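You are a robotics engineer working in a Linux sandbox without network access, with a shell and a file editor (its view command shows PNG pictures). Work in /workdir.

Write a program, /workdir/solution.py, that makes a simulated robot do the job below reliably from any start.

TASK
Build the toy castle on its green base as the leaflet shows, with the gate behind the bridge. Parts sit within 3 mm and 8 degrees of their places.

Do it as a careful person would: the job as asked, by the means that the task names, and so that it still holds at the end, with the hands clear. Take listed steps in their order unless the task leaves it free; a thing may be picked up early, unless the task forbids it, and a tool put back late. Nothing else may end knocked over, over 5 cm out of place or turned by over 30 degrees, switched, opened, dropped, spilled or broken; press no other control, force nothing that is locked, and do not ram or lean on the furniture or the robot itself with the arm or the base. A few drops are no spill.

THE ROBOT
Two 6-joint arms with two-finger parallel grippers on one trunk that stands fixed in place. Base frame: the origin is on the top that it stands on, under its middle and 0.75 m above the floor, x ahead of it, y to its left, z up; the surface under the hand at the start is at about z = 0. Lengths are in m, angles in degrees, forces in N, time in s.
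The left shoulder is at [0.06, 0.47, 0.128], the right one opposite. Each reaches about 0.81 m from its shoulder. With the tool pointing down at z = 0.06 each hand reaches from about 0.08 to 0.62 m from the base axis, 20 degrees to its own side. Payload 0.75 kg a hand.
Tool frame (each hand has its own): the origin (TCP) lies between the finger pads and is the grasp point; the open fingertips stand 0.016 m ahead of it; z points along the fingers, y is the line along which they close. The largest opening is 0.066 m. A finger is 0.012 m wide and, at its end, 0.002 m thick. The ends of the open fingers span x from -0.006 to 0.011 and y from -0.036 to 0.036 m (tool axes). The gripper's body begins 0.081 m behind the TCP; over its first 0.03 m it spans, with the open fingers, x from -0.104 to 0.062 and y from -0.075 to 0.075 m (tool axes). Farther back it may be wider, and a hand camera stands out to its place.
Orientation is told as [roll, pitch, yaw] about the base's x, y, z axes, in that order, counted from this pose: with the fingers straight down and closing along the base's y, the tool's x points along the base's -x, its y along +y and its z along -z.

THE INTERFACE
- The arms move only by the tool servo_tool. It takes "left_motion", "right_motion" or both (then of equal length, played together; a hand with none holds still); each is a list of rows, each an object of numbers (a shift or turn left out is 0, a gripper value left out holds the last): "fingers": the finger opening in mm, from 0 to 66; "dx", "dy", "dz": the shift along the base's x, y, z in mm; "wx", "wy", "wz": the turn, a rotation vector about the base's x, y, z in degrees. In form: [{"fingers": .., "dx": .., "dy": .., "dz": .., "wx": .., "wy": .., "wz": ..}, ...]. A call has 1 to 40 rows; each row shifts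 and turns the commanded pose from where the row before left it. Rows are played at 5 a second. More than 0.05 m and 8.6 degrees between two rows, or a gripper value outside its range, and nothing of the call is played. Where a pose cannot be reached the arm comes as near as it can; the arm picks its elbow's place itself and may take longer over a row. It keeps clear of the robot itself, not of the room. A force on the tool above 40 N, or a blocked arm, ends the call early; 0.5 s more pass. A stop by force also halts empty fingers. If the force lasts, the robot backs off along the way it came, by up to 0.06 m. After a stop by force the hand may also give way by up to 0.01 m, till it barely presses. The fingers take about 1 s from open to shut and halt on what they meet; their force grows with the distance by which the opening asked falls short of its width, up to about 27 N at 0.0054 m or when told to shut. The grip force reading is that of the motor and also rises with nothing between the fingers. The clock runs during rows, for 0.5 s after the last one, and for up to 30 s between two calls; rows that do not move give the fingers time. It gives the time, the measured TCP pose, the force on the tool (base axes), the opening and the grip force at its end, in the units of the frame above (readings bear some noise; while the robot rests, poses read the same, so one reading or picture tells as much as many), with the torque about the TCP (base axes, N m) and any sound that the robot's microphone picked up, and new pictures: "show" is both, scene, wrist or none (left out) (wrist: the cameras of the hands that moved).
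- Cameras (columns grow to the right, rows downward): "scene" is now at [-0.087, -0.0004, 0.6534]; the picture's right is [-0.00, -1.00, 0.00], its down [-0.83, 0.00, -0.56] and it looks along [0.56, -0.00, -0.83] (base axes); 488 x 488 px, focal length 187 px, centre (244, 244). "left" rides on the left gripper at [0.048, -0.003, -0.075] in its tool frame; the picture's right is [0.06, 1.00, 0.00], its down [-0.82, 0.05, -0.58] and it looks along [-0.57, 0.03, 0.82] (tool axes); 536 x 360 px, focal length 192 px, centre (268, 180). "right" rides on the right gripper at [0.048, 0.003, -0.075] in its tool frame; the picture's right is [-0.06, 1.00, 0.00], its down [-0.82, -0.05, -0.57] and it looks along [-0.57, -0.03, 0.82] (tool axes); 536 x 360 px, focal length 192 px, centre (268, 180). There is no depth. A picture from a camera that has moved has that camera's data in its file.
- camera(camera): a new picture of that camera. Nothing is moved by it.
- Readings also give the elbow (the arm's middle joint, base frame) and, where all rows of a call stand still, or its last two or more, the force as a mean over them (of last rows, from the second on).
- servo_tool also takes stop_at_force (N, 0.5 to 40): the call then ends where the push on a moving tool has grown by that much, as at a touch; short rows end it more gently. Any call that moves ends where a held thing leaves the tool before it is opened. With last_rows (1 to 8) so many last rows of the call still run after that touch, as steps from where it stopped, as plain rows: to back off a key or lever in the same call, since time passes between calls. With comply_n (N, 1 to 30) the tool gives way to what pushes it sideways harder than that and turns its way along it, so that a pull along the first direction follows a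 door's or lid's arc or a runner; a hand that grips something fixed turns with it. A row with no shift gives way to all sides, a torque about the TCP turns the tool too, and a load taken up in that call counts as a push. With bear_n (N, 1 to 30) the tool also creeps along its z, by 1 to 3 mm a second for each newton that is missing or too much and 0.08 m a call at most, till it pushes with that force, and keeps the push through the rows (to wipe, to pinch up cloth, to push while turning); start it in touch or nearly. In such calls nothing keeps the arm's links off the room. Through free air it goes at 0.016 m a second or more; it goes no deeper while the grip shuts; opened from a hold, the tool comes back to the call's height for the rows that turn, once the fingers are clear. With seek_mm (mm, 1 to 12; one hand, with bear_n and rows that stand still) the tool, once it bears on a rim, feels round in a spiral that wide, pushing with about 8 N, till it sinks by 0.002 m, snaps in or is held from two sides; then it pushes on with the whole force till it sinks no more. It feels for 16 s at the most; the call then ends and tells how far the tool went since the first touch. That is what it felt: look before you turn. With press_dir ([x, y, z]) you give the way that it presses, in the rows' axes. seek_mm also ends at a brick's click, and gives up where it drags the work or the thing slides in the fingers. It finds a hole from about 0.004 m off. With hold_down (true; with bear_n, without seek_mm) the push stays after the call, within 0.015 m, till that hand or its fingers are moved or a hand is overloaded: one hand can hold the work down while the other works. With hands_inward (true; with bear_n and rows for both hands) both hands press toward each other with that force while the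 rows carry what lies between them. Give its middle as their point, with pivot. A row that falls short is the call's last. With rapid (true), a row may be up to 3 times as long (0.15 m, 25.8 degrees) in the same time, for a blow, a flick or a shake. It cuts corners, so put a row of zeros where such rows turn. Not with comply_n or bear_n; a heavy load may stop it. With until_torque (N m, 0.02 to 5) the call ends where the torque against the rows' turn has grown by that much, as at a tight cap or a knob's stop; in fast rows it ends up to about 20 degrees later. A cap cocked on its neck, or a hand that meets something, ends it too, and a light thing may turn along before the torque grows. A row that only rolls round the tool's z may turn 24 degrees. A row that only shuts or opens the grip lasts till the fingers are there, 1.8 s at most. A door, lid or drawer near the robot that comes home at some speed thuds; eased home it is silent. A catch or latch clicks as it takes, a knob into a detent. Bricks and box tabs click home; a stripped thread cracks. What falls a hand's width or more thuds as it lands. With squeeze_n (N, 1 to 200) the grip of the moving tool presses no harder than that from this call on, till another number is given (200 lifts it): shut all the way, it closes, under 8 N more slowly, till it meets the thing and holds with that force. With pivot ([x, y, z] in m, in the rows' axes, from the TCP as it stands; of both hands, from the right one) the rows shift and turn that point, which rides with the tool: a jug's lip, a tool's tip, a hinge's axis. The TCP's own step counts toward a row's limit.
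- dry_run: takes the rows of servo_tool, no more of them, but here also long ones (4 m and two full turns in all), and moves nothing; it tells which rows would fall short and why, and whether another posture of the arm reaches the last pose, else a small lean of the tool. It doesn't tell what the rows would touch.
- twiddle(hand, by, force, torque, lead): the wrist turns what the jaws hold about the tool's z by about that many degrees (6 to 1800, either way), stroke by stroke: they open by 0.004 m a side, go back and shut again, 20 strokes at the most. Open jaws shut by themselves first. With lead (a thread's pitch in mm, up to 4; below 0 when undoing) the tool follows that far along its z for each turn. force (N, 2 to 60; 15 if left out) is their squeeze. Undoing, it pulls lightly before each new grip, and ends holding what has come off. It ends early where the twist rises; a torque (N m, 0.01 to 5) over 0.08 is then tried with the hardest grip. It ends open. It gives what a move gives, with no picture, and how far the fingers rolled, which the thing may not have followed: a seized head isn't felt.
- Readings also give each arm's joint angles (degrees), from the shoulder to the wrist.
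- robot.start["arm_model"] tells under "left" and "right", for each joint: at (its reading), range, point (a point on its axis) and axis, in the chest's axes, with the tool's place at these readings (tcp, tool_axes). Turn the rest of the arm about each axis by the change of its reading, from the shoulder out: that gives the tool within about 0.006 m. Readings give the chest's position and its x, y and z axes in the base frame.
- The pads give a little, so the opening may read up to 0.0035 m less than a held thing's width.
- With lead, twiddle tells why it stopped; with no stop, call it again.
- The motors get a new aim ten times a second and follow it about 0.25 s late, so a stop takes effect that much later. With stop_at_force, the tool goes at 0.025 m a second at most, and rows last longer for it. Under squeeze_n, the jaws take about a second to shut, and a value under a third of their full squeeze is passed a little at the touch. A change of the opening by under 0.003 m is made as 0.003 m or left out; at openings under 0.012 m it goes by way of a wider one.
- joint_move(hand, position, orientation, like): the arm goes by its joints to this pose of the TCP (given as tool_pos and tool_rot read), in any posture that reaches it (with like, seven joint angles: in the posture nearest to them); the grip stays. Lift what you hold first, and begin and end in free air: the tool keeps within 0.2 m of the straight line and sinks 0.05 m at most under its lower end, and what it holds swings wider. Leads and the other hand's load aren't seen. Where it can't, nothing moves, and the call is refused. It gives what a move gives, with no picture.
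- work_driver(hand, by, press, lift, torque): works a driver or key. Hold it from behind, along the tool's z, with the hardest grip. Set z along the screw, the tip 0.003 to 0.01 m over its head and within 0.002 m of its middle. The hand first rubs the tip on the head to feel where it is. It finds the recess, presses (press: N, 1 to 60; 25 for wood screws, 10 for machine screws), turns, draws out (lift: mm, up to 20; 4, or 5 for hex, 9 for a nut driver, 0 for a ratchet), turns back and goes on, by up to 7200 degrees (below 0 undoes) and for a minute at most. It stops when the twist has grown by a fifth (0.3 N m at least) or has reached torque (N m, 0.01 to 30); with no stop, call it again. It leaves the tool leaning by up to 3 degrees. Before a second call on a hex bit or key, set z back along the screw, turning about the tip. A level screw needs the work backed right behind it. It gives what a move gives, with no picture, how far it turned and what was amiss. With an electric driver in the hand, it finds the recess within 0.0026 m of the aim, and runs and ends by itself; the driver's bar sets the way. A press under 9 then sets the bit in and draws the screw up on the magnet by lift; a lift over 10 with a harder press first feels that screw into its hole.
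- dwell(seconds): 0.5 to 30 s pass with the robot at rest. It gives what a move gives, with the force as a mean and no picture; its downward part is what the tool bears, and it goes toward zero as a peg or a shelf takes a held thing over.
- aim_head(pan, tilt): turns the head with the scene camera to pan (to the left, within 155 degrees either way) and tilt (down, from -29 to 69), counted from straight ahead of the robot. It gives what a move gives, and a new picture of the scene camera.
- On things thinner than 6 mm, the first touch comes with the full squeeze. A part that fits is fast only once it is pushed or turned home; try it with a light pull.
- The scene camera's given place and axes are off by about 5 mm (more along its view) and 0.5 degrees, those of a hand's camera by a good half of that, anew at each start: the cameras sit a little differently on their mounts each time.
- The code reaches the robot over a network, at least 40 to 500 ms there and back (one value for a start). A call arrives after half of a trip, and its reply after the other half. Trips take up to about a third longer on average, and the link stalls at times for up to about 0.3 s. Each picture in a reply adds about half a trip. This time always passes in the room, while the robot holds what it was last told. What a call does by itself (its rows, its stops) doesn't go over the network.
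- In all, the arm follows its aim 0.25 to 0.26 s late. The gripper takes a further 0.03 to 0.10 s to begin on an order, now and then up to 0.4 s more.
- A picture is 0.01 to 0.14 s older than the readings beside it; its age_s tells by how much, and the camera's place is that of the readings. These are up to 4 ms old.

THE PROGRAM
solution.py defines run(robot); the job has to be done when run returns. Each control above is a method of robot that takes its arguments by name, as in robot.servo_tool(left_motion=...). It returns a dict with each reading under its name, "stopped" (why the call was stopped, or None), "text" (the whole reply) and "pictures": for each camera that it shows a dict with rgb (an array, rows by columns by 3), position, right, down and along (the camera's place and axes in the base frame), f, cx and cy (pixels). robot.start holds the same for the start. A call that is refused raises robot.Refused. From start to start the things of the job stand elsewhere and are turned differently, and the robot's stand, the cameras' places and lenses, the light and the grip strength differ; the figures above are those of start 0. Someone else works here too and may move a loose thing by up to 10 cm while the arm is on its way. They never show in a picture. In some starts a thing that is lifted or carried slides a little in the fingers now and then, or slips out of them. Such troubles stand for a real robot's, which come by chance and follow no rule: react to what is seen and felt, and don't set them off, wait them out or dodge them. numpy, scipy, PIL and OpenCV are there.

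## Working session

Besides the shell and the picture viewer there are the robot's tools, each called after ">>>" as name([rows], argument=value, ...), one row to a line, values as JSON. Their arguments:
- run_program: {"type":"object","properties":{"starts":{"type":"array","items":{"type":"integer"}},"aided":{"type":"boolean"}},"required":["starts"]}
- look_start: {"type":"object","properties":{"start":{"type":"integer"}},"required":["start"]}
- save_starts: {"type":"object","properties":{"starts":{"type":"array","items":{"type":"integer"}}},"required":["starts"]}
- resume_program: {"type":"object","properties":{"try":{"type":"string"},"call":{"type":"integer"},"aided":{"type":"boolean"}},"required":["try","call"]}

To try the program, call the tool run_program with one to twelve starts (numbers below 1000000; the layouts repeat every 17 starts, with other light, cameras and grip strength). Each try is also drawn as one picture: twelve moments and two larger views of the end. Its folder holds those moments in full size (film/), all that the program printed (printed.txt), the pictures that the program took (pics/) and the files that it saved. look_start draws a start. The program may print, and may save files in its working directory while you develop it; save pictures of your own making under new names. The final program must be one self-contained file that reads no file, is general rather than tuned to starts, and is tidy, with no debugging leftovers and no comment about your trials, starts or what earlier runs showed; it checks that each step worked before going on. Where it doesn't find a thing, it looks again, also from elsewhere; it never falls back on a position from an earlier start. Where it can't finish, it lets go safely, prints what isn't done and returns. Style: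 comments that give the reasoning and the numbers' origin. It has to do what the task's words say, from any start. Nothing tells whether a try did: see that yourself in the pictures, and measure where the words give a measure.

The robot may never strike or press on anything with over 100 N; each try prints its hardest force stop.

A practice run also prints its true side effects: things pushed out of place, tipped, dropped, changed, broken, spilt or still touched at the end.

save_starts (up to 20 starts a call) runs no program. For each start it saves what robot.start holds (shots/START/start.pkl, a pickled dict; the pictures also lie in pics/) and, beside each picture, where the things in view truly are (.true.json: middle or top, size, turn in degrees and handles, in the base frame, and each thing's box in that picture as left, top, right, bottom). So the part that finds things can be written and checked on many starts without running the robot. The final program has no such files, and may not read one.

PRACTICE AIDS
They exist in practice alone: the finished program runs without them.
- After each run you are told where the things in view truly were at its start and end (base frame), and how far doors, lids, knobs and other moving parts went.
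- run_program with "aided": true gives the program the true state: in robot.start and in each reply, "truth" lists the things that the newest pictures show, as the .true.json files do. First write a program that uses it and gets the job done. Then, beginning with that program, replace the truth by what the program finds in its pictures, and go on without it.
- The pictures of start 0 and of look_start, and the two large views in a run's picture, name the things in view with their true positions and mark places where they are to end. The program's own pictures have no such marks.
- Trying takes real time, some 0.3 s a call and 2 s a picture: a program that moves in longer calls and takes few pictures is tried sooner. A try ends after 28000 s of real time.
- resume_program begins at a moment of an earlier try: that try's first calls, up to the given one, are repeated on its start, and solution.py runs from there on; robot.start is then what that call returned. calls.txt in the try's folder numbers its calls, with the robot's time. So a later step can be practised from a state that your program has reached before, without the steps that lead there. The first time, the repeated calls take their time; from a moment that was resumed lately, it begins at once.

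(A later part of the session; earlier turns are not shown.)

```bash
cd /workdir && cat src/h_job.py
```

```text
from g_plan import *  #DEV


# ---------------------------------------------------------------------------------------------
# The job.
# ---------------------------------------------------------------------------------------------

class Place:
    """Where a part belongs, in the base's frame, and the heights over that at which it has to find
    a peg or a slot. `on` are the places that hold it."""

    def __init__(self, kind, T, entries, on=()):
        self.kind, self.T, self.entries, self.on = kind, T, entries, on
        self.part = None


def leaflet_steps():
    """The leaflet's steps 2 to 9. Within a step, what is farthest from the hand goes in first."""
    def storey(kind, height, entry, under):
        return {a: Place(kind, pose(polar(STUD_CIRCLE, a, height), yaw=a + 180), [entry], under and [under[a]])
                for a in (0, 240, 120)}

    def wall(kind, a, b):
        return Place(kind, pose((towers[a].T[:3, 3] + towers[b].T[:3, 3]) / 2, yaw=(a + b) / 2 + 90),
                     [TOWER_SHOULDER, 55.3], [towers[a], towers[b]])

    towers = storey("tower", PLATE, 12.1, ())
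    turrets = storey("turret", PLATE + TOWER_SHOULDER, 8.2, towers)
    roofs = storey("roof", PLATE + TOWER_SHOULDER + TURRET_CAP, 24, turrets)
    keep = Place("keep", pose((0, 0, PLATE)), [14.2])
    return [*towers.values(), wall("gate", 120, 240), wall("battlement", 240, 0), wall("battlement", 0, 120), keep,
            Place("bridge", pose((np.mean(PINS), 0, PLATE)), [10]), *turrets.values(),
            Place("flag", pose((0, 0, PLATE + KEEP_CAP), yaw=-90), [12.1], [keep]), roofs[120], roofs[0], roofs[240]]


# Views of the table for the left hand, mirrored for the right: x, y, heading and pitch. They are
# high enough to pass over any part, and turn the wrist enough to tell its joints' zeros apart.
VIEWPOINTS = [(300, 110, -60, 10), (220, 120, 5, 0), (400, 230, -10, 0), (260, 290, 40, -10),
              (140, 220, -20, -10), (330, 400, -100, -5), (290, 250, -140, 5)]

# N: many times a part's weight, and far from harming it. A roof is a wedge between the fingers: a
# light squeeze may let it slide and a hard one drive it out, so after a slip the other is tried.
SQUEEZE, ROOF_SQUEEZES = 20.0, (18.0, 12.0)
TRIES = 10      # at one peg or slot, or at finding a move that the robot allows
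PATIENCE = 10   # troubles with no more parts in place than before; a vain search counts thrice
STEPS = 150     # moves in all: 15 parts, some twice, and room for taking the castle down again


class NotFound(Trouble):
    """The whole table has been searched in vain."""


def hand_pose(arm, x, y, z, heading=0, pitch=0):
    return pose((x, arm.sign * y, z), turn(0, 0, arm.sign * heading) @ turn(0, -pitch, 0) @ DOWN)


class Job:
    def __init__(self, robot):
        self.scene, self.places = Scene(robot), leaflet_steps()
        self.planner = Planner(self.scene)
        self.arms = self.scene.arms
        self.chance = np.random.default_rng(0)
        self.mishaps, self.unloading, self.roof_slips = (Trouble, robot.Refused), None, 0

    # Getting about

    def make_way(self, arm):
        self.park(self.arms[arm is self.arms[0]])

    def travel(self, arm, goal):
        self.make_way(arm)
        self.cross(arm, goal)

    def cross(self, arm, goal):
        """Rise into the open and go over to the goal, or to where it is open above the goal."""
        obstacles = self.scene.obstacles(arm) + self.scene.halos(arm)
        start = in_the_open(arm, arm.T, obstacles)
        if start[2, 3] > arm.T[2, 3]:
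            arm.glide(start, 12)
        arm.follow(route(arm, in_the_open(arm, goal, obstacles), obstacles))

    def park(self, arm):
        home = hand_pose(arm, 250, 420, 270)
        if norm(offset(arm.T, home)) > 40:
            self.cross(arm, home)
            arm.anchor()

    # Looking

    def viewpoints(self):
        return [(arm, hand_pose(arm, x, y, 235, heading, pitch)) for arm in self.arms for x, y, heading, pitch in VIEWPOINTS]

    def viewpoints_round(self, point, away=125):
        """Up to four poses from which a hand's camera sees this point between the fingers."""
        found = []
        for arm in sorted(self.arms, key=lambda arm: norm(arm.shoulder - point)):
            for swing in (0, 60, -60):
                heading = yaw_of((point - arm.shoulder)[:, None]) + swing
                R = turn(0, 0, heading) @ turn(0, -15, 0) @ DOWN
                T = pose(point + polar(-away, heading, max(120, 200 - point[2])), R)
                if arm.spare(arm.joints_for(T)) > 4:
                    found.append((arm, T))
        return found[:4]

    def tour(self, viewpoints, touched=None):
        """Look from each of these poses that can be reached."""
        for arm, T in viewpoints:
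            try:
                self.travel(arm, T)
            except Trouble as trouble:
                print(f"A viewpoint is left out: {trouble}.")
                arm.anchor()
            else:
                if arm.opening < WIDEST - 4:
                    arm.set_fingers(WIDEST)
                yield arm, *self.scene.look(arm, touched)

    def survey(self):
        """Both hands go over their halves of the table. That also teaches them their flaws."""
        self.scene.find_base()
        for arm, view, _ in self.tour(self.viewpoints()):
            self.scene.find(arm, view, lying=False)

    def sweep(self, viewpoints):
        """Search the view from each of these poses, till nothing is missing; returns the views. One
        picture leaves a fallen part's distance and turn in doubt, so a find is seen from more sides."""
        scene, views = self.scene, []
        for arm, view, _ in self.tour(viewpoints):
            views.append(view)
            for part in scene.find(arm, view, lying=True):
                more = [view for _, view, _ in self.tour(self.viewpoints_round(part.middle())[:3], {part: spread(LYING)})]
                scene.parts = [other for other in scene.parts if other is not part]
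                scene.study(part.kind, [view, *more], part.middle(), 35, [part.T])
            if not scene.missing():
                break
        return views

    def hunt(self):
        """Look for what is missing: round where it last was, down into the castle, then all over."""
        scene, castle = self.scene, self.scene.base.T[:3, 3]
        for centre, away in [*((part.middle() * [1, 1, 0], 125) for part in scene.lost[-3:]), (castle, 30)]:
            views = self.sweep(self.viewpoints_round(centre + self.chance.normal(0, (10, 10, 0)), away))
            for kind in scene.missing() if views else ():
                scene.study(kind, views, centre, 150)
            if not scene.missing():
                break
        else:
            far = [(arm, nudge(self.chance.normal(0, (20, 20, 5, 0, 0, 12)), T[:3, 3]) @ T) for arm, T in self.viewpoints()]
            centre = scene.lost[0].middle() if scene.lost else castle
            self.sweep(sorted(far, key=lambda viewpoint: norm(viewpoint[1][:2, 3] - centre[:2])))
        if scene.missing():
            raise NotFound(f"not to be found: {', '.join(scene.missing())}")
        scene.lost = []

    def take_stock(self):
        """Know where all parts are. A loose one that has come to sit in an empty place counts as built."""
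        scene = self.scene
        if scene.missing():
            self.hunt()
        for place, part in itertools.product(self.places, scene.parts):
            if not (place.part or part.parent) and self.sits_well(place, part):
                part.T, part.parent, place.part = settled(part.kind, part.T, place.T[2, 3]), scene.base, part
                trace("  ADOPT", part.kind)  #DEV

    # Places

    def built(self):
        return [place.part for place in self.places if place.part]

    def reopen(self, part):
        """Count a part as loose again."""
        for place in self.places:
            if place.part is part:
                place.part = part.parent = None

    def sits_well(self, place, part):
        """Whether the part is within the task's 3 mm and 8 degrees, less the doubt in the pictures."""
        errors = [offset(self.scene.base.T @ place.T @ twin, part.T) for twin in twins(place.kind)]
        if place.part: trace("  sits", place.kind, min(errors, key=lambda error: norm(error[3:])), versus(part), versus(self.scene.base))  #DEV
        return part.kind == place.kind and norm(errors[0][:3]) < 2.7 and min(norm(error[3:]) for error in errors) < 6.5

    def confirm(self, place, arm):
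        """See that a part sits in its place, from here or else from other sides. If it does not, it
        is a loose part again. One that is hidden from all sides is left as it is."""
        scene, part, shown = self.scene, place.part, None
        touched = {part: spread((1.5, 1.5, 0.05, 0.05, 0.05, 3))}
        first = arm, *scene.look(arm, touched)
        for _, view, qualities in itertools.chain([first], self.tour(self.viewpoints_round(part.middle()), touched)):
            if qualities.get(part, 0) > 0.55 and self.sits_well(place, part):
                return True
            shown = view if part in qualities else shown
        if shown:
            self.reopen(part)
            if not pin_down(shown, part, [part], scene.standing(), spread((3, 3, 5, 5, 5, 5)), least=0.65):
                scene.forget(part)
        return not shown

    def inspect(self):
        """Look at the castle from both sides, and more closely at what does not show well, from the
        top down. What bears a part that sits well must sit well, too. Returns what is out of place."""
        scene, best, views, wrong = self.scene, collections.Counter(), [], []
        viewpoints, arm = self.viewpoints_round(carry(scene.base.T, 50 * UP)), self.arms[0]
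        for arm, view, qualities in self.tour(dict(reversed(viewpoints)).items()):
            best |= qualities
            views.append(view)
        for place in reversed(self.places):
            if place.part and not any(other.part and place in other.on for other in self.places):
                if place.kind == "tower":  # its slots may have been hidden from the hand that took it
                    face(place.part, views, scene.standing(), scene.doubt(place.part))
                if not (best[place.part] > 0.55 and self.sits_well(place, place.part) or self.confirm(place, arm)):
                    wrong.append(place.kind)
        return wrong

    def seat(self, place):
        """The pose to aim at. Pegs and slots have about 1 mm of play, so it follows the parts that
        hold it, as far as it must."""
        T = self.scene.base.T @ place.T
        under = [holder.part.T if holder.part else self.seat(holder) for holder in place.on]
        if len(under) == 2:
            slots = [min((carry(tower, polar(29, a)) for a in (-30, 30)), key=lambda p: norm(p - T[:3, 3])) for tower in under]
            along = (slots[0] - slots[1]) * np.sign((slots[0] - slots[1]) @ T[:3, 0])
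            return pose([*((slots[0] + slots[1]) / 2)[:2], T[2, 3]], yaw=np.degrees(np.arctan2(along[1], along[0])))
        if under:
            aside = (under[0][:3, 3] - T[:3, 3]) * [1, 1, 0]
            twist = offset(T, under[0])[5] / 2 if place.kind == "turret" else 0
            return shifted(T, aside - unit(aside) * min(norm(aside), 0.5)) @ pose(yaw=twist)
        return T

    # Handling

    def approach(self, move):
        """Bring the open fingers round the part, with a look at each stage. They open wider than
        they must where there is room."""
        scene, arm, part, grip = self.scene, move.arm, move.part, move.grip
        expected, others = part.T, [body for body in scene.standing() if body is not part]

        def room(opening):
            return min(clearance(arm.parts(part.T @ grip.T, opening), others), arm.own_gap(part.T @ grip.T, opening))

        self.travel(arm, backed(part.T @ grip.T, grip.back))
        wide = min(grip.opening + WIDER, WIDEST)
        arm.set_fingers(wide if room(wide) > min(8, room(grip.opening) - 0.5) else grip.opening)
        if arm.miss(backed(part.T @ grip.T, grip.back)) > 15:
            scene.look(arm)
        for distance, tolerance in (grip.back, 2), (0, 1.2):
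            if scene.missing() or norm(offset(expected, part.T)) > 12 or room(arm.opening) < 1.5:
                raise Trouble(f"things are not where they were, near the {part.kind}")
            arm.glide(backed(part.T @ grip.T, distance), 15, free=distance > 0)
            view, qualities = scene.look(arm)
            tint = tint_of(part, view, others) if is_standing(part) else 1
            trace("  tint", tint, "miss", arm.miss(backed(part.T @ grip.T, distance)), "opening", arm.opening)  #DEV
            if part in scene.parts and (qualities.get(part, 0) < 0.45 or tint < 0.25):
                scene.forget(part)
            if part not in scene.parts or not distance and arm.miss(part.T @ grip.T) > 8:
                raise Trouble(f"the {part.kind} is not where the fingers are to shut")
            arm.settle(backed(part.T @ grip.T, distance), tolerance)

    def take(self, move):
        """Shut the fingers on the part and lift it."""
        arm, part, grip = move.arm, move.part, move.grip
        self.approach(move)
        trace(" grasp error", offset(arm.T, part.T @ grip.T), versus(part))  #DEV
        arm.set_fingers(0, squeeze_n=ROOF_SQUEEZES[self.roof_slips % 2] if part.kind == "roof" else SQUEEZE)
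        trace(" closed", arm.opening, grip.width, arm.squeeze)  #DEV
        if abs(arm.opening - grip.width) > 4.5:  # the pads give by up to 3.5 mm
            arm.set_fingers(grip.opening)
            arm.glide(backed(arm.T, grip.back), 15)
            raise Trouble(f"the fingers have not shut on the {part.kind} as they should")
        # The pads have centred and squared it; along them it is where it was seen.
        off = offset(np.eye(4), inverse(arm.T) @ part.T @ grip.T) * [1, 0, 1, 0, 1, part.kind == "flag"]
        part.T, part.parent = arm.T @ as_pose(off) @ inverse(grip.T), arm
        arm.held = part
        arm.glide(shifted(arm.T, 30 * UP), 10)

    def put(self, arm, seat, entries, under=()):
        """Lower the held part to the pose that seat() gives, on the things `under` it. The arm is soft:
        where the part lands on a rim, it stays behind its command and presses with only 2 to 4 N."""
        part, scene, hover = arm.held, self.scene, entries[0] + 4
        # A part that has sunk by 7 mm has found its peg or slot. On the table nothing can catch.
        stages, slack = [entry - 7 for entry in entries if entry > 20], 3.5 if entries[0] else 7
        aside, touched = np.zeros(3), {}

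        def above(height):
            return shifted(seat(), height * UP + aside) @ inverse(part.T) @ arm.T

        def look():
            qualities = scene.look(arm, touched)[1]
            if qualities.get(part, 0) < 0.42:
                raise Trouble(f"the {part.kind} is not in the fingers as it was")
            for thing in under:
                if qualities.get(thing, 1) < (0.42 if thing is scene.base else 0.3):
                    raise Trouble(f"the {thing.kind} is not where it was")

        def has_room():
            """Whether the hand, as it holds the part by now, can go down there and open."""
            others = [body for body in scene.standing() if body is not part]
            hands = (arm.parts(above(height), arm.opening + WIDER - 2) for height in (0, hover / 2))
            return min(clearance(hand, others) for hand in hands) > 0.5

        def line_up():
            """Bring it over its place, till a look finds it there."""
            for count in range(4):
                look()
                trace(" hover error", offset(part.T, shifted(seat(), hover * UP)))  #DEV
                if not has_room():
                    raise Trouble(f"the {part.kind} has slid too far in the fingers")
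                near = count and arm.miss(above(hover)) < 3
                arm.settle(above(hover), 0.9 if count else 2.5, carry(inverse(arm.T), part.T[:3, 3]))
                if near:
                    break
            trace(" entry error", offset(part.T, shifted(seat(), hover * UP)), "aside", aside)  #DEV

        def sinks_to(height):
            """Lower it and look. If it is held up but not cocked, draw it a little past the middle."""
            past = np.zeros(3)
            for _ in range(2):
                arm.glide(shifted(above(height), past), 4, free=False)
                trace(" down to", height, "left", offset(arm.T, above(height)))  #DEV
                look()
                error = offset(shifted(seat(), height * UP), part.T)
                trace(" is at", height, error)  #DEV
                if error[2] < slack or norm(error[3:5]) > 6:
                    break
                past = -np.clip(error[:3], -1.5, 1.5) * [1, 1, 0]
            return error[2] < slack and norm(error[3:5]) < slack

        def slides_home():
            arm.glide(above(0), 4, free=False)
            trace(" home, left", offset(arm.T, above(0)))  #DEV
            return arm.T[2, 3] - above(0)[2, 3] < 7

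        self.travel(arm, above(hover + 15))
        for attempt in range(TRIES):
            line_up()
            caught = next((height for height in stages or [0] if not sinks_to(height)), None)
            if caught is None and (not stages or slides_home()):
                return
            # The pictures may be off by most of a mm. A wall that has met a tower's shoulder is raised
            # at that end, and is next aimed away from it. Other misses are not told apart.
            if len(stages) > 1 and caught == stages[0]:
                aside = aside + 0.7 * np.tanh(offset(seat(), part.T)[3:] @ seat()[:3, 1] / 2) * seat()[:3, 0]
            else:
                aside = aside / 2 + self.chance.normal(0, 0.08 * (attempt + 1), 3) * [1, 1, 0]
            touched[scene.base] = spread((1.5, 1.5, 0.02, 0.02, 0.02, 0.7))
            # Cocked on a peg, it would take that along. So it is righted as it rises, where there is room.
            rise = max(0, Body(seat(), part.shape).lowest() + hover + 8 - part.lowest())
            arm.glide(above(hover + 8) if has_room() else shifted(arm.T, rise * UP), 10, free=False)
        raise Trouble(f"the {part.kind} does not go in")

    def let_go(self, arm, floor=0.0):
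        """Open the fingers, so that the part sinks the last bit to this height, and draw them back."""
        part, grip = arm.held, grip_of(arm)
        arm.set_fingers(grip.opening)
        part.T, part.parent, arm.held = settled(part.kind, part.T, floor), None, None
        arm.glide(backed(arm.T, grip.back), 15)

    def set_down(self, arm, T):
        part = arm.held
        self.put(arm, lambda: T, [0])
        self.let_go(arm)
        self.scene.look(arm, {part: 4 * self.scene.doubt(part)})

    def feel_down(self, arm):
        """For a part that cannot be made out in the fingers, or has no good place to go: lower the
        hand, over a free spot if it can be, until it stays behind its command, and let go."""
        part, scene = arm.held, self.scene
        with contextlib.suppress(*self.mishaps):
            spot = next(stands[0].T for stands in self.planner.free_stands(part, [np.eye(4)], scene.base) if stands)
            self.travel(arm, pose([*spot[:2, 3], 130], arm.T[:3, :3]))
        goal = arm.T
        with contextlib.suppress(*self.mishaps):
            while arm.T[2, 3] - goal[2, 3] < 5 and clearance(arm.parts(goal, WIDEST), scene.obstacles(arm)) > 8:
                goal = shifted(goal, -5 * UP)
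                arm.glide(goal, 5, free=False)
        scene.forget(part)
        self.let_go(arm)

    def choose(self, place):
        """The next move toward filling this place, and whether it ends there. Like parts are
        shared out among the places that are left so that all of them come easiest."""
        scene, planner = self.scene, self.planner
        for part in sorted(scene.parts, key=lambda part: -part.middle()[2]):
            if not part.parent and (not is_standing(part) or part.gap(scene.base) < 10):  # it has fallen
                start = Stand(scene, part, part.T)
                move = planner.detour(start)
                return move.cost > 30 and planner.make_room(start, self.built()) or move, False
        places = [other for other in self.places if other.kind == place.kind and not other.part]
        starts = [Stand(scene, part, part.T) for part in scene.parts if part.kind == place.kind and not part.parent]
        ends = [[Stand(scene, starts[0].part, self.seat(other) @ twin, other.entries[0] + 20)
                 for twin in twins(place.kind)] for other in places]
        moves = [[planner.move(start, stands) for stands in ends] for start in starts]
        costs = [[min(move.cost, 15) for move in row] for row in moves]
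        shares = itertools.permutations(range(len(starts)))
        first = min(shares, key=lambda share: sum(costs[n][m] for m, n in enumerate(share[:len(places)])))[0]
        if costs[first][0] < 15:
            return moves[first][0], True
        return planner.make_room(starts[first], []) or planner.detour(starts[first], ends[0]), False

    def is_allowed(self, move):
        """Ask the robot about both ends of a move before a part is touched."""
        self.make_way(move.arm)
        move.arm.set_fingers(move.grip.opening)
        return all(move.arm.can_reach([shifted(T, 30 * UP), shifted(T, -2 * UP), backed(T, move.grip.back)])
                   for T in (move.part.T @ move.grip.T, move.goal @ move.grip.T))

    def fill(self, place):
        """One move toward filling this place."""
        for _ in range(TRIES):
            move, direct = self.choose(place)
            if move.cost == np.inf or self.is_allowed(move):
                break
            trace("  barred", move.arm.side, move.cost)  #DEV
            self.planner.tried[move.part, move.arm, move.grip] += 10
        if move.cost == np.inf:
            raise Trouble(f"no way is found to take a {place.kind}")
        arm, part = move.arm, move.part
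        trace("MOVE", part.kind, f"lean {lean_of(part.T):.0f}>{lean_of(move.goal):.0f}", "start pitch", np.degrees(np.arcsin(-(part.T @ move.grip.T)[2, :2])), "w", move.grip.width, arm.side, "direct" if direct else "detour", f"cost {move.cost:.1f}", "from", part.T[:3, 3], "to", move.goal[:3, 3], "pitch", np.degrees(np.arcsin(-(move.goal @ move.grip.T)[2, :2])), "grip cost", move.grip.cost)  #DEV
        twin = inverse(self.seat(place)) @ move.goal
        self.planner.tried[part, arm, move.grip] += 1
        self.reopen(part)
        self.take(move)
        if direct:
            under = [self.scene.base, *(holder.part for holder in place.on)]
            self.put(arm, lambda: self.seat(place) @ twin, place.entries, under)
            if part.kind == "tower":  # pushed outward on their studs, towers leave the walls 1 mm more room
                arm.glide(shifted(arm.T, 0.5 * UP - 3 * part.T[:3, 0]), 1, free=False)
            self.let_go(arm, place.T[2, 3])
            part.parent, place.part = self.scene.base, part
            if not self.confirm(place, arm):
                raise Trouble(f"the {part.kind} has not stayed in its place")
        else:
            self.scene.look(arm)
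            self.set_down(arm, move.goal)

    # The whole

    def unload(self, arm):
        """Set down what this hand holds, or note that it has slipped out."""
        scene, part = self.scene, arm.held
        self.roof_slips += part.kind == "roof"
        arm.set_fingers(0)
        if arm.opening < 1:
            scene.forget(part)
            arm.held = None
        elif scene.look(arm)[1].get(part, 0) < 0.5:
            self.feel_down(arm)
        elif norm(offset(part.T, settled(part.kind, part.T))) < 5:  # it has slid back onto the table
            self.let_go(arm)
        elif self.unloading is part or (T := self.planner.resting_place(arm)) is None:
            self.feel_down(arm)
        else:
            self.unloading = part  # should this fail, it is not tried twice
            self.set_down(arm, T)
        self.unloading = None

    def free_hands(self):
        """Leave nothing in the hands, and take them aside."""
        for arm in self.arms:
            arm.anchor()
            if arm.held:
                self.unload(arm)
        for arm in sorted(self.arms, key=lambda arm: abs(arm.T[1, 3])):
            self.park(arm)

    def step(self, shaken):
        """Do the next thing that is to be done, and return whether there was any. After a trouble,
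        nothing is taken for granted."""
        scene = self.scene
        if shaken:
            self.free_hands()
            if scene.base:
                scene.follow_base()
            else:
                self.survey()
            if self.built():
                self.inspect()
        self.take_stock()
        DEV["snapshot"](self)  #DEV
        if place := next((place for place in self.places if not place.part), None):
            self.fill(place)
        elif wrong := self.inspect():
            raise Trouble(f"out of place: {', '.join(wrong)}")
        else:
            self.free_hands()
        return bool(place)

    def give_up(self):
        """Leave nothing in the hands. If there is no better way, a part goes down where it is."""
        with contextlib.suppress(*self.mishaps):
            self.free_hands()
        for arm in self.arms:
            with contextlib.suppress(*self.mishaps):
                if arm.held:
                    self.feel_down(arm)
                    self.park(arm)
        print("Not done:", ", ".join(place.kind for place in self.places if not place.part) or "the last check")

    def build(self, shaken=True):
        troubles = collections.Counter()  # by the number of parts that are in place
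        for _ in range(STEPS):
            try:
                if not self.step(shaken):
                    print("The castle is built.")
                    return
                shaken = False
            except Exception as trouble:  # whatever it is, the hands must not be left as they are
                print(f"Trouble: {trouble}.")
                trace("TROUBLE", trouble, "" if isinstance(trouble, self.mishaps) else __import__("traceback").format_exc())  #DEV
                shaken = True
                troubles[len(self.built())] += 3 if isinstance(trouble, NotFound) else 1
                if max(troubles.values()) > PATIENCE:
                    break
        self.give_up()


def run(robot):
    Job(robot).build()
```

```bash
cd /workdir && cat src/f_scene.py
```

```text
from e_arm import *  #DEV


# ---------------------------------------------------------------------------------------------
# The scene: what stands where. Every picture corrects it, and the arm that took it.
# ---------------------------------------------------------------------------------------------

KIT = {"roof": 3, "tower": 3, "turret": 3, "gate": 1, "battlement": 2, "keep": 1, "bridge": 1, "flag": 1}
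NEARBY = cells((30, 580), (-522.5, 523))   # where the parts are laid out
AFAR = cells((-25, 800), (-687.5, 688))    # as far as a hand gets, for what has rolled away


def spread(doubt, T=np.eye(4)):
    """Covariance in base axes of six deviations along the axes of T."""
    R = block_diag(T[:3, :3], T[:3, :3])
    return R @ np.diag(np.square(doubt)) @ R.T


def pin_down(view, mover, bodies, others, doubt, least=0.47, leaps=()):
    """Fit one pose that may be far off. Unless the present one leads to a good fit, start again from
    the likeliest of many others within its doubt, also after each of the motions `leaps`. Returns
    the quality of the best; if that is under `least`, all stays as it was and the answer is 0."""
    start = {body: body.T for body in {mover, view, *bodies, *others} if mover in body.line()}

    def restore(poses, motion=np.eye(4)):
        for body, T in poses.items():
            body.T = motion @ T

    def attempt(motion):
        restore(start, motion)
        fit = Fit([view], bodies, {mover: doubt}, others)
        seen, evidence = sum(map(fit.seen, bodies)), sum(map(fit.evidence, bodies))
        return evidence, 0.45 + evidence / max(seen, 1), {body: body.T for body in start}

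    tries = [attempt(np.eye(4))]
    for leap in [np.eye(4), *leaps] if tries[0][1] < 0.6 else ():
        restore(start, leap)
        steps = np.random.default_rng(0).multivariate_normal(np.zeros(6), 2 * doubt, 4000)
        motions = likely_steps(view, bodies, [*bodies, *others], steps, mover.middle())
        tries += [attempt((inverse(motion) if view in start else motion) @ leap) for motion in motions]
    _, quality, poses = max(tries, key=lambda t: t[0])
    restore(poses if quality >= least else start)
    return quality * (quality >= least)


@functools.cache
def halo(kind):
    """Where a loose part may be once someone has moved it by up to 100 mm."""
    height = SHAPES[kind].corners[:, 2].max() - 6
    return Shape([cylinder((-250, 270), (height, 270))], spacing=20.0)


class Scene:
    def __init__(self, robot):
        self.robot = robot
        self.arms = [Arm(robot, side) for side in ("left", "right")]
        self.base = self.leaflet = None
        self.parts, self.lost = [], []

    def missing(self):
        counts = {kind: count - sum(part.kind == kind for part in self.parts) for kind, count in KIT.items()}
        return {kind: count for kind, count in counts.items() if count}

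    def forget(self, part):
        trace("  FORGET", part.kind, part.T[:3, 3])  #DEV
        self.parts.remove(part)
        self.lost.append(part)
        part.parent = None

    def standing(self):
        """All that is there, but for the arms and what they hold."""
        bodies = [Body(pose(), CAMERA_POST), *map(Arm.foot, self.arms), self.leaflet, self.base, *self.parts]
        return [body for body in bodies if body and body.parent not in self.arms]

    def obstacles(self, arm):
        """All that this arm must keep clear of."""
        other = self.arms[arm is self.arms[0]]
        return self.standing() + other.parts(other.T, other.opening)

    def halos(self, arm):
        """An empty hand passes high over wherever a loose part may be by now. One that has slipped
        out over the base may have stayed that high."""
        loose = self.lost + [part for part in self.parts if not part.parent and not arm.held]
        lifts = [part.lowest() * (norm(part.middle()[:2] - self.base.T[:2, 3]) < 130) for part in loose]
        return [Body(pose([*part.middle()[:2], lift]), halo(part.kind)) for part, lift in zip(loose, lifts)]

    def doubt(self, thing):
        """How far a thing may be from where it was last seen, when nothing has touched it."""
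        if thing is self.base:
            return spread((1, 1, 0.02, 0.02, 0.02, 0.4))
        if thing.parent is self.base:
            return spread((0.4, 0.4, 0.05, 0.05, 0.05, 1))
        spin = spread((0, 0, 0, 0, 0, thing.kind == "flag"), thing.T)  # it is round
        if thing.parent:  # flat pads leave it free to slide along them and to turn between them
            return spread((1, 0.4, 1, 0.5, 1.5, 0.6), thing.parent.T) + 3 ** 2 * spin
        return spread((1.5, 1.5, 0.02, 0.02, 0.02, 2) if is_resting(thing) else (1.5, 1.5, 1, 2, 2, 2)) + 8 ** 2 * spin

    def look(self, arm, touched=None):
        """Take a picture with this hand and correct all that it shows. `touched` gives wider doubts
        for things that may have moved. Returns the view, and for each thing that shows well enough
        the quality of its fit."""
        view, touched = arm.view(), touched or {}
        others = self.obstacles(arm)
        near = [thing for thing in [self.base, *self.parts] if thing is not arm.held
                and norm(thing.middle() - view.T[:3, 3]) < 480 and view.share(thing) > 0]
        if arm.held:
            self.find_in_hand(arm, view, others)
            others.append(arm.held)
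        steady = [thing for thing in near if thing not in touched] or near
        if steady:
            pin_down(view, arm, steady, others, arm.pose_doubt() + spread((1.5, 1.5, 0.5, 0.1, 0.1, 0.3)))
        for thing in near:
            if thing in touched:
                pin_down(view, thing, [thing], others, touched[thing])
        things, qualities = near + [arm.held] * bool(arm.held), {}
        # What does not fit must not pull the rest along: go again without it.
        start = {body: body.T for body in (arm, view, self.base, *self.parts)}
        while things:
            fit = Fit([view], things, {arm: arm.pose_doubt(), **{t: self.doubt(t) for t in things}}, others, (4, 2.5, 2))
            qualities.update({thing: fit.quality(thing) for thing in things if fit.shows(thing)})
            fitting = [thing for thing in things if qualities.get(thing, 1) > 0.42]
            trace(" look", arm.side, "moved", offset(arm.truly(arm.q), arm.T), " ".join(f"{t.kind[:4]}{'*' * (t is arm.held)}:{fit.quality(t):.2f}/{fit.seen(t):.0f}{versus(t) if t is arm.held or t is self.base or t in touched else ''}" for t in things if fit.shows(t)))  #DEV
            if fitting == things:
                arm.learn(fit.doubt(arm))
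                break
            things = fitting
            for body, T in start.items():
                body.T = T
        for thing in near:
            if thing in self.parts and thing.kind in FACINGS and not thing.parent and thing in things:
                if np.ptp(np.sort(thing.votes)[-2:]) < 120:
                    face(thing, [view], others, self.doubt(thing))
            if qualities.get(thing, 1) < 0.5 and not thing.parent:
                qualities[thing] = self.recheck(thing, qualities[thing], view, others)
        return view, qualities

    def find_in_hand(self, arm, view, others):
        """A held part may have slid a little, or else have sunk between the pads or swung round their ends."""
        part = arm.held
        start = part.T  #DEV
        quality = pin_down(view, part, [part], others, 9 * self.doubt(part))
        if quality < 0.6:
            slips = [(15, 0), (30, 0), (50, 0), *((0, swing) for swing in (-75, -50, -25, 25, 50, 75))]
            leaps = [nudge(np.r_[-sunk * UP, swing * arm.T[:3, 1]], carry(arm.T, TIP)) for sunk, swing in slips]
            pin_down(view, part, [part], others, spread((5, 1.5, 5, 8, 9, 5), arm.T), max(0.6, quality + 0.2), leaps)
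        if norm(offset(start, part.T)) > 3.5: trace("  SLID", part.kind, offset(start, part.T))  #DEV

    def recheck(self, thing, before, view, others):
        """A loose thing is not seen well at its pose: look round that, and forget it if it is gone.
        From afar, its colour there is enough to keep it."""
        wide = (5, 5, 0.02, 0.02, 0.02, 3 if thing is self.base else 8) if is_resting(thing) else (3, 3, 3, 5, 5, 5)
        start = thing.T  #DEV
        quality = pin_down(view, thing, [thing], others, spread(wide), least=max(0.55, before + 0.15))
        trace("  recheck", thing.kind, start[:3, 3], f"{before:.2f} -> {quality:.2f} tint {tint_of(thing, view, others):.2f}", offset(start, thing.T))  #DEV
        if not quality and before < 0.33 and thing is not self.base:
            if norm(thing.middle() - view.T[:3, 3]) < 250 or tint_of(thing, view, others) < 0.7:
                self.forget(thing)
        return quality or before

    def find(self, arm, view, lying):
        """Look through a picture for the parts that are missing, and return those that it shows."""
        where = [cell for cell in (AFAR if lying else NEARBY) if norm(cell - view.T[:3, 3]) < 450]
        if lying:
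            where += list(carry(self.base.T, cells((-82.5, 83), (-82.5, 83), PLATE)))
        others, known, found = self.obstacles(arm), len(self.parts), []
        for kind, count in self.missing().items():
            found += search(kind, count, view, where, upright(kind), others)
            if lying:
                found += search(kind, count, view, where, toppled(kind), others, LYING)
        for _, thing in sorted(found, key=lambda pair: -pair[0]):
            if thing.kind in self.missing() and not any(map(thing.overlaps, self.obstacles(arm))):
                trace("  found", thing.kind, thing.T[:3, 3], round(yaw_of(thing.T)), "lean", round(lean_of(thing.T)), round(_), versus(thing))  #DEV
                self.parts.append(thing)
        return self.parts[known:]

    def study(self, kind, views, centre, reach, guesses=()):
        """Look for a missing part in several pictures at once, however it lies."""
        others, found = self.standing(), []
        for T in [*guesses, *rummage(kind, views, centre, reach, others)]:
            thing = Thing(kind, T)
            face(thing, views, others, (6, 6, 6, 10, 10, 10), (6, 4, 2.5, 2))
            thing, fit = levelled(thing, views, others)
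            tint = max(tint_of(thing, view, others) for view in views)
            trace("   study", kind, f"q {fit.quality(thing):.2f} ev {fit.evidence(thing):.0f} tint {tint:.2f} at", thing.middle(), "up", thing.T[2, :3], "low", round(thing.lowest(), 1), is_resting(thing), any(map(thing.overlaps, others)), level=2)  #DEV
            if fit.quality(thing) > 0.55 and fit.shows(thing) and tint > 0.5 and not any(map(thing.overlaps, others)):
                found.append((fit.evidence(thing), thing))
        if found:
            self.parts.append(max(found, key=lambda pair: pair[0])[1])
            trace("  STUDY", kind, reach, [round(e) for e, _ in found], "at", self.parts[-1].middle(), "up", self.parts[-1].T[2, :3], "low", round(self.parts[-1].lowest(), 1))  #DEV
        if not found: trace("  STUDY", kind, reach, "nothing")  #DEV

    def head_views(self):
        """A picture from the head, and for as long as more are asked for, others with it turned."""
        for aim in (None, (15, 48), (-15, 64), (0, 56)):
            reply = self.robot.aim_head(pan=aim[0], tilt=aim[1]) if aim else self.robot.camera(camera="scene")
            view = View(reply["pictures"]["scene"], camera_pose(reply["pictures"]["scene"]))
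            view.hidden |= view.cover([body for arm in self.arms for body in arm.parts(arm.T, arm.opening)], 0)
            yield view

    def find_base(self):
        """Find the base, and the leaflet that the arms must keep clear of."""
        for view in self.head_views():
            found = search("base", 1, view, cells((140, 530), (-192.5, 193)), upright("base"), ())
            self.base = found[0][1] if found else self.base
            found = search("leaflet", 1, view, cells((415, 640), (-220, 220)), upright("leaflet"), [self.base] * bool(self.base))
            self.leaflet = found[0][1] if found else self.leaflet
            if self.base and self.leaflet:
                break
        if not self.base:
            raise Trouble("the base is not to be seen")
        trace("base", self.base.T[:3, 3], yaw_of(self.base.T), "leaflet", self.leaflet and self.leaflet.T[:3, 3])  #DEV

    def follow_base(self):
        """Find the base again with all that is built on it, which someone may have moved."""
        castle = [thing for thing in [self.base, *self.parts] if self.base in thing.line()]
        for view, reach in zip(self.head_views(), (40, 60, 60, 80)):
            for doubt in (3, 3, 0.02, 0.02, 0.02, 1), (reach, reach, 0.02, 0.02, 0.02, 8):
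                if pin_down(view, self.base, castle, (), spread(doubt), least=0.55):
                    trace("base", self.base.T[:3, 3], yaw_of(self.base.T), versus(self.base))  #DEV
                    return
        raise Trouble("the base is not to be seen")
```

```bash
cd /workdir && cat src/a_geom.py src/b_shapes.py
```

```text
import collections
import contextlib
import copy
import functools
import itertools

import cv2
import numpy as np
from scipy.linalg import block_diag
from scipy.spatial import ConvexHull, cKDTree
from scipy.spatial.transform import Rotation

# ---------------------------------------------------------------------------------------------
# Poses. Lengths are in mm and angles in degrees throughout; a pose is a 4 x 4 matrix.
# ---------------------------------------------------------------------------------------------

UP = np.array([0.0, 0.0, 1.0])


def turn(*rotvec):
    """Rotation matrix of a rotation vector."""
    return cv2.Rodrigues(np.radians(np.array(rotvec, float).reshape(3)))[0]


def rotvec(R):
    return np.degrees(Rotation.from_matrix(R[:3, :3]).as_rotvec())


def pose(p=(0, 0, 0), R=None, yaw=0.0):
    T = np.eye(4)
    T[:3, :3] = turn(0, 0, yaw) if R is None else R
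    T[:3, 3] = p
    return T


def as_pose(six):
    return pose(six[:3], turn(six[3:]))


def inverse(T):
    return pose(-T[:3, :3].T @ T[:3, 3], T[:3, :3].T)


def carry(T, points):
    return np.asarray(points, float) @ T[:3, :3].T + T[:3, 3]


def shifted(T, shift):
    return pose(T[:3, 3] + shift, T[:3, :3])


def nudge(step, pivot):
    """The motion that turns by step[3:] about the pivot and then shifts by step[:3]."""
    R = turn(step[3:])
    return pose(pivot + step[:3] - R @ pivot, R)


def offset(A, B):
    """Shift and turn that lead from pose A to pose B, as six numbers."""
    return np.r_[B[:3, 3] - A[:3, 3], rotvec(B[:3, :3] @ A[:3, :3].T)]


def between(A, B, share):
    return nudge(share * offset(A, B), A[:3, 3]) @ A


def norm(v):
    return float(np.linalg.norm(v))


def unit(v):
    return v / np.maximum(np.linalg.norm(v, axis=-1, keepdims=True), 1e-9)


def yaw_of(T):
    return float(np.degrees(np.arctan2(T[1, 0], T[0, 0])))


def lean_of(T):
    return float(np.degrees(np.arccos(np.clip(T[2, 2], -1, 1))))


def grid(*axes):
    return np.array(list(itertools.product(*axes)), float)


def span(half, step):
    return np.arange(-(half // step), half // step + 1) * step


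# ---------------------------------------------------------------------------------------------
# Shapes: unions of convex solids, with points along their edges to look for in the pictures.
# ---------------------------------------------------------------------------------------------

class Solid:
    """Convex hull of some corners. Edges bent by less than `smooth` only show as its outline."""

    def __init__(self, corners, smooth=0.0):
        self.corners, self.smooth = np.asarray(corners, float), smooth
        planes = []
        for plane in ConvexHull(self.corners).equations:
            if not any(np.allclose(plane, known, atol=1e-5) for known in planes):
                planes.append(plane)
        self.planes = np.array(planes)
        self.middle = (self.corners.min(0) + self.corners.max(0)) / 2
        self.radius = np.linalg.norm(self.corners - self.middle, axis=1).max()

    def distance(self, points):
        """Signed distance, exact in front of a face and a little short near edges."""
        return (points @ self.planes[:, :3].T + self.planes[:, 3]).max(-1)

    def edges(self):
        on = np.abs(self.corners @ self.planes[:, :3].T + self.planes[:, 3]) < 1e-4
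        for i, j in itertools.combinations(range(len(self.corners)), 2):
            faces = np.flatnonzero(on[i] & on[j])
            if len(faces) == 2:
                left, right = self.planes[faces, :3]
                soft = left @ right > np.cos(np.radians(self.smooth))
                yield self.corners[i], self.corners[j], left, right, soft


class Shape:
    """Solids plus painted lines (start, end, normal of the face that bears them)."""

    def __init__(self, solids, lines=(), spacing=2.0):
        self.solids = solids
        lines = np.array(lines, float).reshape(-1, 3, 3)
        self.corners = np.vstack([s.corners for s in solids] or list(lines[:, :2]))
        self.middle = (self.corners.min(0) + self.corners.max(0)) / 2
        self.radius = np.linalg.norm(self.corners - self.middle, axis=1).max()
        edges = [edge for solid in solids for edge in solid.edges()]
        edges += [(a, b, n, n, False) for a, b, n in lines]
        rows = []
        for k, (a, b, left, right, soft) in enumerate(edges):
            count = max(1, round(norm(b - a) / spacing))
            for share in (np.arange(count) + 0.5) / count:
                rows.append([*(a + share * (b - a)), *(b - a) / count, *left, *right, soft, k])
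        rows = np.array(rows)
        # Probe a small circle round each point. Where solids meet flush, or the point is buried,
        # there is no edge to see; elsewhere the free probes tell the way out of the material.
        along = unit(rows[:, 3:6])
        angles = np.radians(np.arange(24) * 15 + 4)[:, None, None]
        circle = np.cos(angles) * rows[:, 6:9] + np.sin(angles) * np.cross(along, rows[:, 6:9])
        free = self.distance(rows[:, :3] + 0.1 * circle) > 0
        painted = (rows[:, 6:9] == rows[:, 9:12]).all(1)
        real = (free.sum(0) > 1) & ((free.sum(0) != 12) | painted)
        rows = rows[real]
        self.points, self.steps = rows[:, :3], rows[:, 3:6]
        self.left, self.right = rows[:, 6:9], rows[:, 9:12]
        self.soft, self.edge = rows[:, 12] > 0, rows[:, 13].astype(int)
        self.out = unit((circle * free[..., None]).sum(0) + 1e-3 * circle[0])[real]
        # A thinner set of points for clearances, and some inside for the colour and the balance.
        skin = np.vstack([self.corners, self.points])
        self.skin = skin[np.unique(skin // 4, axis=0, return_index=True)[1]]
        cloud = np.random.default_rng(0).uniform(self.corners.min(0), self.corners.max(0), (4000, 3))
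        self.inside = cloud[self.distance(cloud) < 0]

    def distance(self, points):
        distance = np.full(points.shape[:-1], np.inf)
        for solid in self.solids:
            distance = np.minimum(distance, solid.distance(points))
        return distance

    def meets(self, eye, rays):
        """At which share of each line from the eye to eye + ray it meets the shape; 1 if it does not."""
        shares, ways = np.ones(len(rays)), unit(rays)
        for solid in self.solids:
            to = solid.middle - eye
            near = np.flatnonzero(to @ to - np.maximum(ways @ to, 0) ** 2 < solid.radius ** 2)
            if near.size:
                rate = rays[near] @ solid.planes[:, :3].T
                rate[rate == 0] = 1e-12
                t = -(solid.planes[:, :3] @ eye + solid.planes[:, 3]) / rate
                enters, leaves = np.where(rate < 0, t, 0).max(1), np.where(rate > 0, t, 1).min(1, initial=1)
                shares[near] = np.minimum(shares[near], np.where(enters < leaves, enters, 1))
        return shares


def rings(levels, sides, at=(0, 0)):
    """Corners of regular polygons given as (z, width); the first corner points along x."""
    angles = np.arange(sides) * 2 * np.pi / sides
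    stretch = 1 / np.cos(np.pi / 6) if sides == 6 else 1.0  # hexagons are measured across flats
    return [(at[0] + stretch * width / 2 * np.cos(a), at[1] + stretch * width / 2 * np.sin(a), z)
            for z, width in levels for a in angles]


def hexagon(*levels, at=(0, 0)):
    return Solid(rings(levels, 6, at))


def cylinder(*levels, at=(0, 0)):
    return Solid(rings(levels, 16, at), 30)


def box(xs, ys, zs):
    return Solid(grid(xs, ys, zs))


def polyline(points, normal):
    return [(a, b, normal) for a, b in zip(points[:-1], points[1:])]
import os, time, pickle  #DEV
np.set_printoptions(precision=2, suppress=True, linewidth=170)  #DEV
DEV = {"call": 0, "time": 0.0, "truth": [], "snapshot": lambda job: None}  #DEV
def trace(*words, level=1):  #DEV
    if os.environ.get("TRACE") is None: print(f"{DEV['call']:4d} {DEV['time']:6.1f}", *words, file=open("trace.txt", "a")) if level < 3 else None  #DEV
    elif level <= int(os.environ["TRACE"]): print(f"{DEV['call']:4d}", *words)  #DEV
def versus(thing):  #DEV
    ts = [T for k, T in DEV["truth"] if k == thing.kind]  #DEV
    if not ts: return ""  #DEV
    T = min(ts, key=lambda T: norm(T[:3, 3] - thing.T[:3, 3]))  #DEV
    m = {"gate": 180, "battlement": 180, "bridge": 180, "keep": 60, "turret": 60, "roof": 60}.get(thing.kind, 360)  #DEV
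    return "(%.1f %.1f %.1f | %.1f)" % (*(thing.T[:3, 3] - T[:3, 3]), (yaw_of(thing.T) - yaw_of(T) + m / 2) % m - m / 2)  #DEV
from a_geom import *  #DEV


# ---------------------------------------------------------------------------------------------
# The kit, measured from close pictures to about 0.3 mm. Each part stands on z = 0 of its frame.
# ---------------------------------------------------------------------------------------------

PLATE, STUD_CIRCLE, PINS = 12.0, 85.0, (-65.0, -95.0)
TOWER_SHOULDER, TURRET_CAP, KEEP_CAP = 61.8, 45.0, 127.9


def polar(radius, angle, z=0.0):
    return turn(0, 0, angle) @ [radius, 0, z]


def loop(points, normal):
    return polyline([*points, points[0]], normal)


def mouth(width, sides=6):
    return loop(rings([(0, width)], sides), -UP)


def windows(radius, half, sill, spring):
    arch = [(half * np.cos(a), spring + half * np.sin(a)) for a in np.radians(np.arange(0, 181, 45))]
    return [line for R in (turn(0, 0, a) for a in range(30, 360, 60))
            for line in loop([R @ [radius, y, z] for y, z in [(half, sill), *arch, (-half, sill)]], R[:, 0])]


def base_shape():
    """x points to the rear stud; sand, moat and path are painted on."""
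    plate = [turn(0, 0, a) @ [half, side * (half * np.tan(np.pi / 6) - 4), z]
             for z, half in ((0, 125.6), (PLATE - 0.6, 125.6), (PLATE, 125.0))
             for a in range(0, 360, 60) for side in (-1, 1)]
    solids = [Solid(plate, 35), hexagon((PLATE, 26.6), (23.9, 26.6), (26.2, 23))]
    solids += [hexagon((PLATE, 44.6), (21.85, 44.6), (24.1, 40.8), at=polar(STUD_CIRCLE, a))
               for a in (0, 120, 240)]
    solids += [cylinder((PLATE, 5.7), (20.5, 5.7), (22, 3.4), at=(x, 0)) for x in PINS]
    lines = loop([polar(STUD_CIRCLE, a, PLATE) for a in (0, 120, 240)], UP)
    lines += [((x, -y, PLATE), (x, y, PLATE), UP) for x, y in ((-61.3, 70), (-94.3, 80))]
    lines += polyline([(x, y, PLATE) for x, y in ((-123, 20.3), (-97.7, 20.3), (-97.7, -20.3), (-123, -20.3))], UP)
    return Shape(solids, lines)


def tower_shape():
    """x points between the two slots, which is toward the castle's middle."""
    solids = [hexagon((0, 52.1), (TOWER_SHOULDER, 52.1)),
              hexagon((TOWER_SHOULDER, 44.75), (67.8, 44.75), (70, 40.9))]
    solids += [Solid([turn(0, 0, a) @ [x, side * y, z] for x in (25.5, 32.8) for y in (6.7, 9.5) for z in (0, 55.3)])
               for a in (-30, 30) for side in (-1, 1)]
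    return Shape(solids, mouth(46.8))


def wall_shape(arch):
    thick = (-5.9, 5.9)
    solids = [box((x - 6, x + 6), thick, (50, 58)) for x in (-30.4, -10.15, 10.15, 30.4)]
    if not arch:
        return Shape(solids + [box((-47, 47), thick, (0, 50))])
    for side in (-1, 1):
        haunch = ((16.5, 23.8), (16.5, 50), (4.3, 50), (4.3, 35.8))
        solids += [box((side * 16.5, side * 47), thick, (0, 50)),
                   Solid([(side * x, y, z) for x, z in haunch for y in thick])]
    return Shape(solids + [box((-4.3, 4.3), thick, (35.8, 50))])


def bridge_shape():
    solids = [box((-28, 28), (-18.3, 18.3), (0, 5.2))]
    solids += [box((-28, 28), (side * 18.3, side * 21.8), (0, 17.3)) for side in (-1, 1)]
    return Shape(solids, [line for x in (-15, 15) for z, normal in ((5.2, UP), (0, -UP))
                          for line in loop(rings([(z, 7.7)], 12, (x, 0)), normal)])


def leaflet_shape():
    """A board that leans back by 30 degrees, with the rules between its panels."""
    R = turn(0, 30, 0)
    rules = [((-208, z), (208, z)) for z in (7, 97, 184, 270)] + [((y, 97), (y, 270)) for y in (-103, 0, 103)]
    return Shape([Solid(grid((0, 1), (-211, 211), (0, 302)) @ R.T)],
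                 [(R @ [0, *a], R @ [0, *b], -R[:, 0]) for a, b in rules], 5.0)


SHAPES = {
    "leaflet": leaflet_shape(),
    "base": base_shape(),
    "tower": tower_shape(),
    "gate": wall_shape(arch=True),
    "battlement": wall_shape(arch=False),
    "bridge": bridge_shape(),
    "keep": Shape([hexagon((0, 34.2), (118.9, 34.2)), hexagon((118.9, 40.2), (KEEP_CAP, 40.2)),
                   cylinder((KEEP_CAP, 6), (137, 6), (140, 3.4))],
                  windows(17.1, 2.25, 93.4, 108.5) + mouth(28.7)),
    "turret": Shape([hexagon((0, 52.2), (39.9, 52.2)), hexagon((39.9, 56.1), (TURRET_CAP, 56.1)),
                     cylinder((TURRET_CAP, 13.7), (67.8, 13.7), (69, 11.2))],
                    windows(26.1, 3.9, 9.9, 23.2) + mouth(46.8)),
    "flag": Shape([cylinder((0, 23.2), (3.2, 23.2)), cylinder((3.2, 14.5), (17.9, 14.5)),
                   cylinder((17.9, 4.75), (70, 4.75)),
                   Solid([(x, y, z) for x, z in ((1.5, 48), (1.5, 67.7), (30, 58.2)) for y in (-0.6, 0.6)])],
                  mouth(7.2, 12), 1.0),
    "roof": Shape([hexagon((0, 70.4), (99, 4))]),
}

# The smallest turn about its own axis that leaves each thing as it was.
REPEAT = {"leaflet": 360, "base": 360, "tower": 360, "gate": 180, "battlement": 180, "bridge": 180,
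          "keep": 60, "turret": 60, "flag": 360, "roof": 60}
HOLLOW = ("tower", "turret", "keep", "roof")
FACINGS = {"base": 6, "tower": 6, "flag": 12}  # turns that are tried where they look nearly alike

# Colours against the bare table, as logarithms of brightness, red / green and green / blue: the
# middle and the spread. Seen like that, they hardly change with the light or the camera.
TINTS = {"leaflet": ((-0.3, 0, 0), (1, 0.3, 0.3)),
         "base": ((-0.7, -0.6, 0.55), (0.5, 0.25, 0.25)),
         "tower": ((-0.9, -0.06, -0.04), (0.5, 0.06, 0.06)),
         "gate": ((-0.55, 0.12, 0.3), (0.45, 0.08, 0.12)),
         "battlement": ((-0.8, -0.05, -0.04), (0.45, 0.06, 0.06)),
         "bridge": ((-1.3, 0.3, 0.26), (0.6, 0.13, 0.15)),
         "keep": ((-0.3, 0, 0.04), (0.45, 0.05, 0.05)),
         "turret": ((-0.3, 0.02, 0.17), (0.5, 0.06, 0.06)),
         "flag": ((-1.0, 0.85, 0.08), (0.6, 0.4, 0.2)),
         "roof": ((-1.45, 0.31, 0.06), (0.5, 0.12, 0.09))}


# ---------------------------------------------------------------------------------------------
# The robot. The fingers are given shut, in the tool's axes; each moves by half the opening.
# ---------------------------------------------------------------------------------------------

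def finger_edges(side):
    """The edges that stand out against the table in the hand's own picture."""
    ends = [((-1.8, 0.1, 16.3), (-22.1, 5.7, -40)), ((8.1, 0.1, 16.3), (-1.8, 0.1, 16.3)),
            ((8.1, 1.9, 16.3), (16.2, 19.5, -24.4)), ((24.4, 9, -43.1), (24.4, 22, -43.1))]
    return Shape([], [(*np.multiply(pair, [1, side, 1]), (1, 0, 0)) for pair in ends], 1.0)


def finger_shape(side):
    blade = [(x, y, 16.3) for x in (-1.8, 8.1) for y in (0.1, 1.9)]
    blade += [(-25, 6.5, -48), (21, 5, -38), (19, 25, -37), (-24, 26, -48)]
    return Shape([Solid(np.multiply(blade, [1, side, 1])),
                  box((-24, 24.6), (side * 5.6, side * 27), (-43, -56)),
                  box((-20, 19), (side * 6, side * 36), (-56, -81))], spacing=6.0)


FINGER_EDGES = {side: finger_edges(side) for side in (1, -1)}
FINGERS = {side: finger_shape(side) for side in (1, -1)}
TIP = np.array([3.0, 0.0, 15.0])  # the pads lean inward, so they bear at their very ends

# Within its stated bounds the gripper's body is a cross, as the other hand's camera shows: the
# fingers' rail, a camera on either side of it, and the wrist behind.
GRIPPER = Shape([box((-28, 26), (-76, 76), (-73, -112)), box((26, 64), (-17, 17), (-68, -125)),
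                 box((-45, -28), (-32, 32), (-76, -112)), box((-106, -28), (-27, 27), (-88, -145)),
                 box((-48, 48), (-42, 42), (-112, -235))], spacing=6.0)
FOREARM = Shape([box((-38, 38), (-38, 38), (0, -300))], spacing=10.0)

# An arm's foot. Dry runs tell its size: the robot keeps its hands some 3 mm clear of this.
PEDESTAL = Shape([Solid(np.vstack([grid((-x, x), (-y, y), (0, 83)) for x, y in ((106, 50), (59, 97))])),
                  cylinder((83, 126), (150, 126))], spacing=10.0)
CAMERA_POST = Shape([cylinder((0, 108), (25, 108)), cylinder((25, 70), (560, 70))], spacing=10.0)
```

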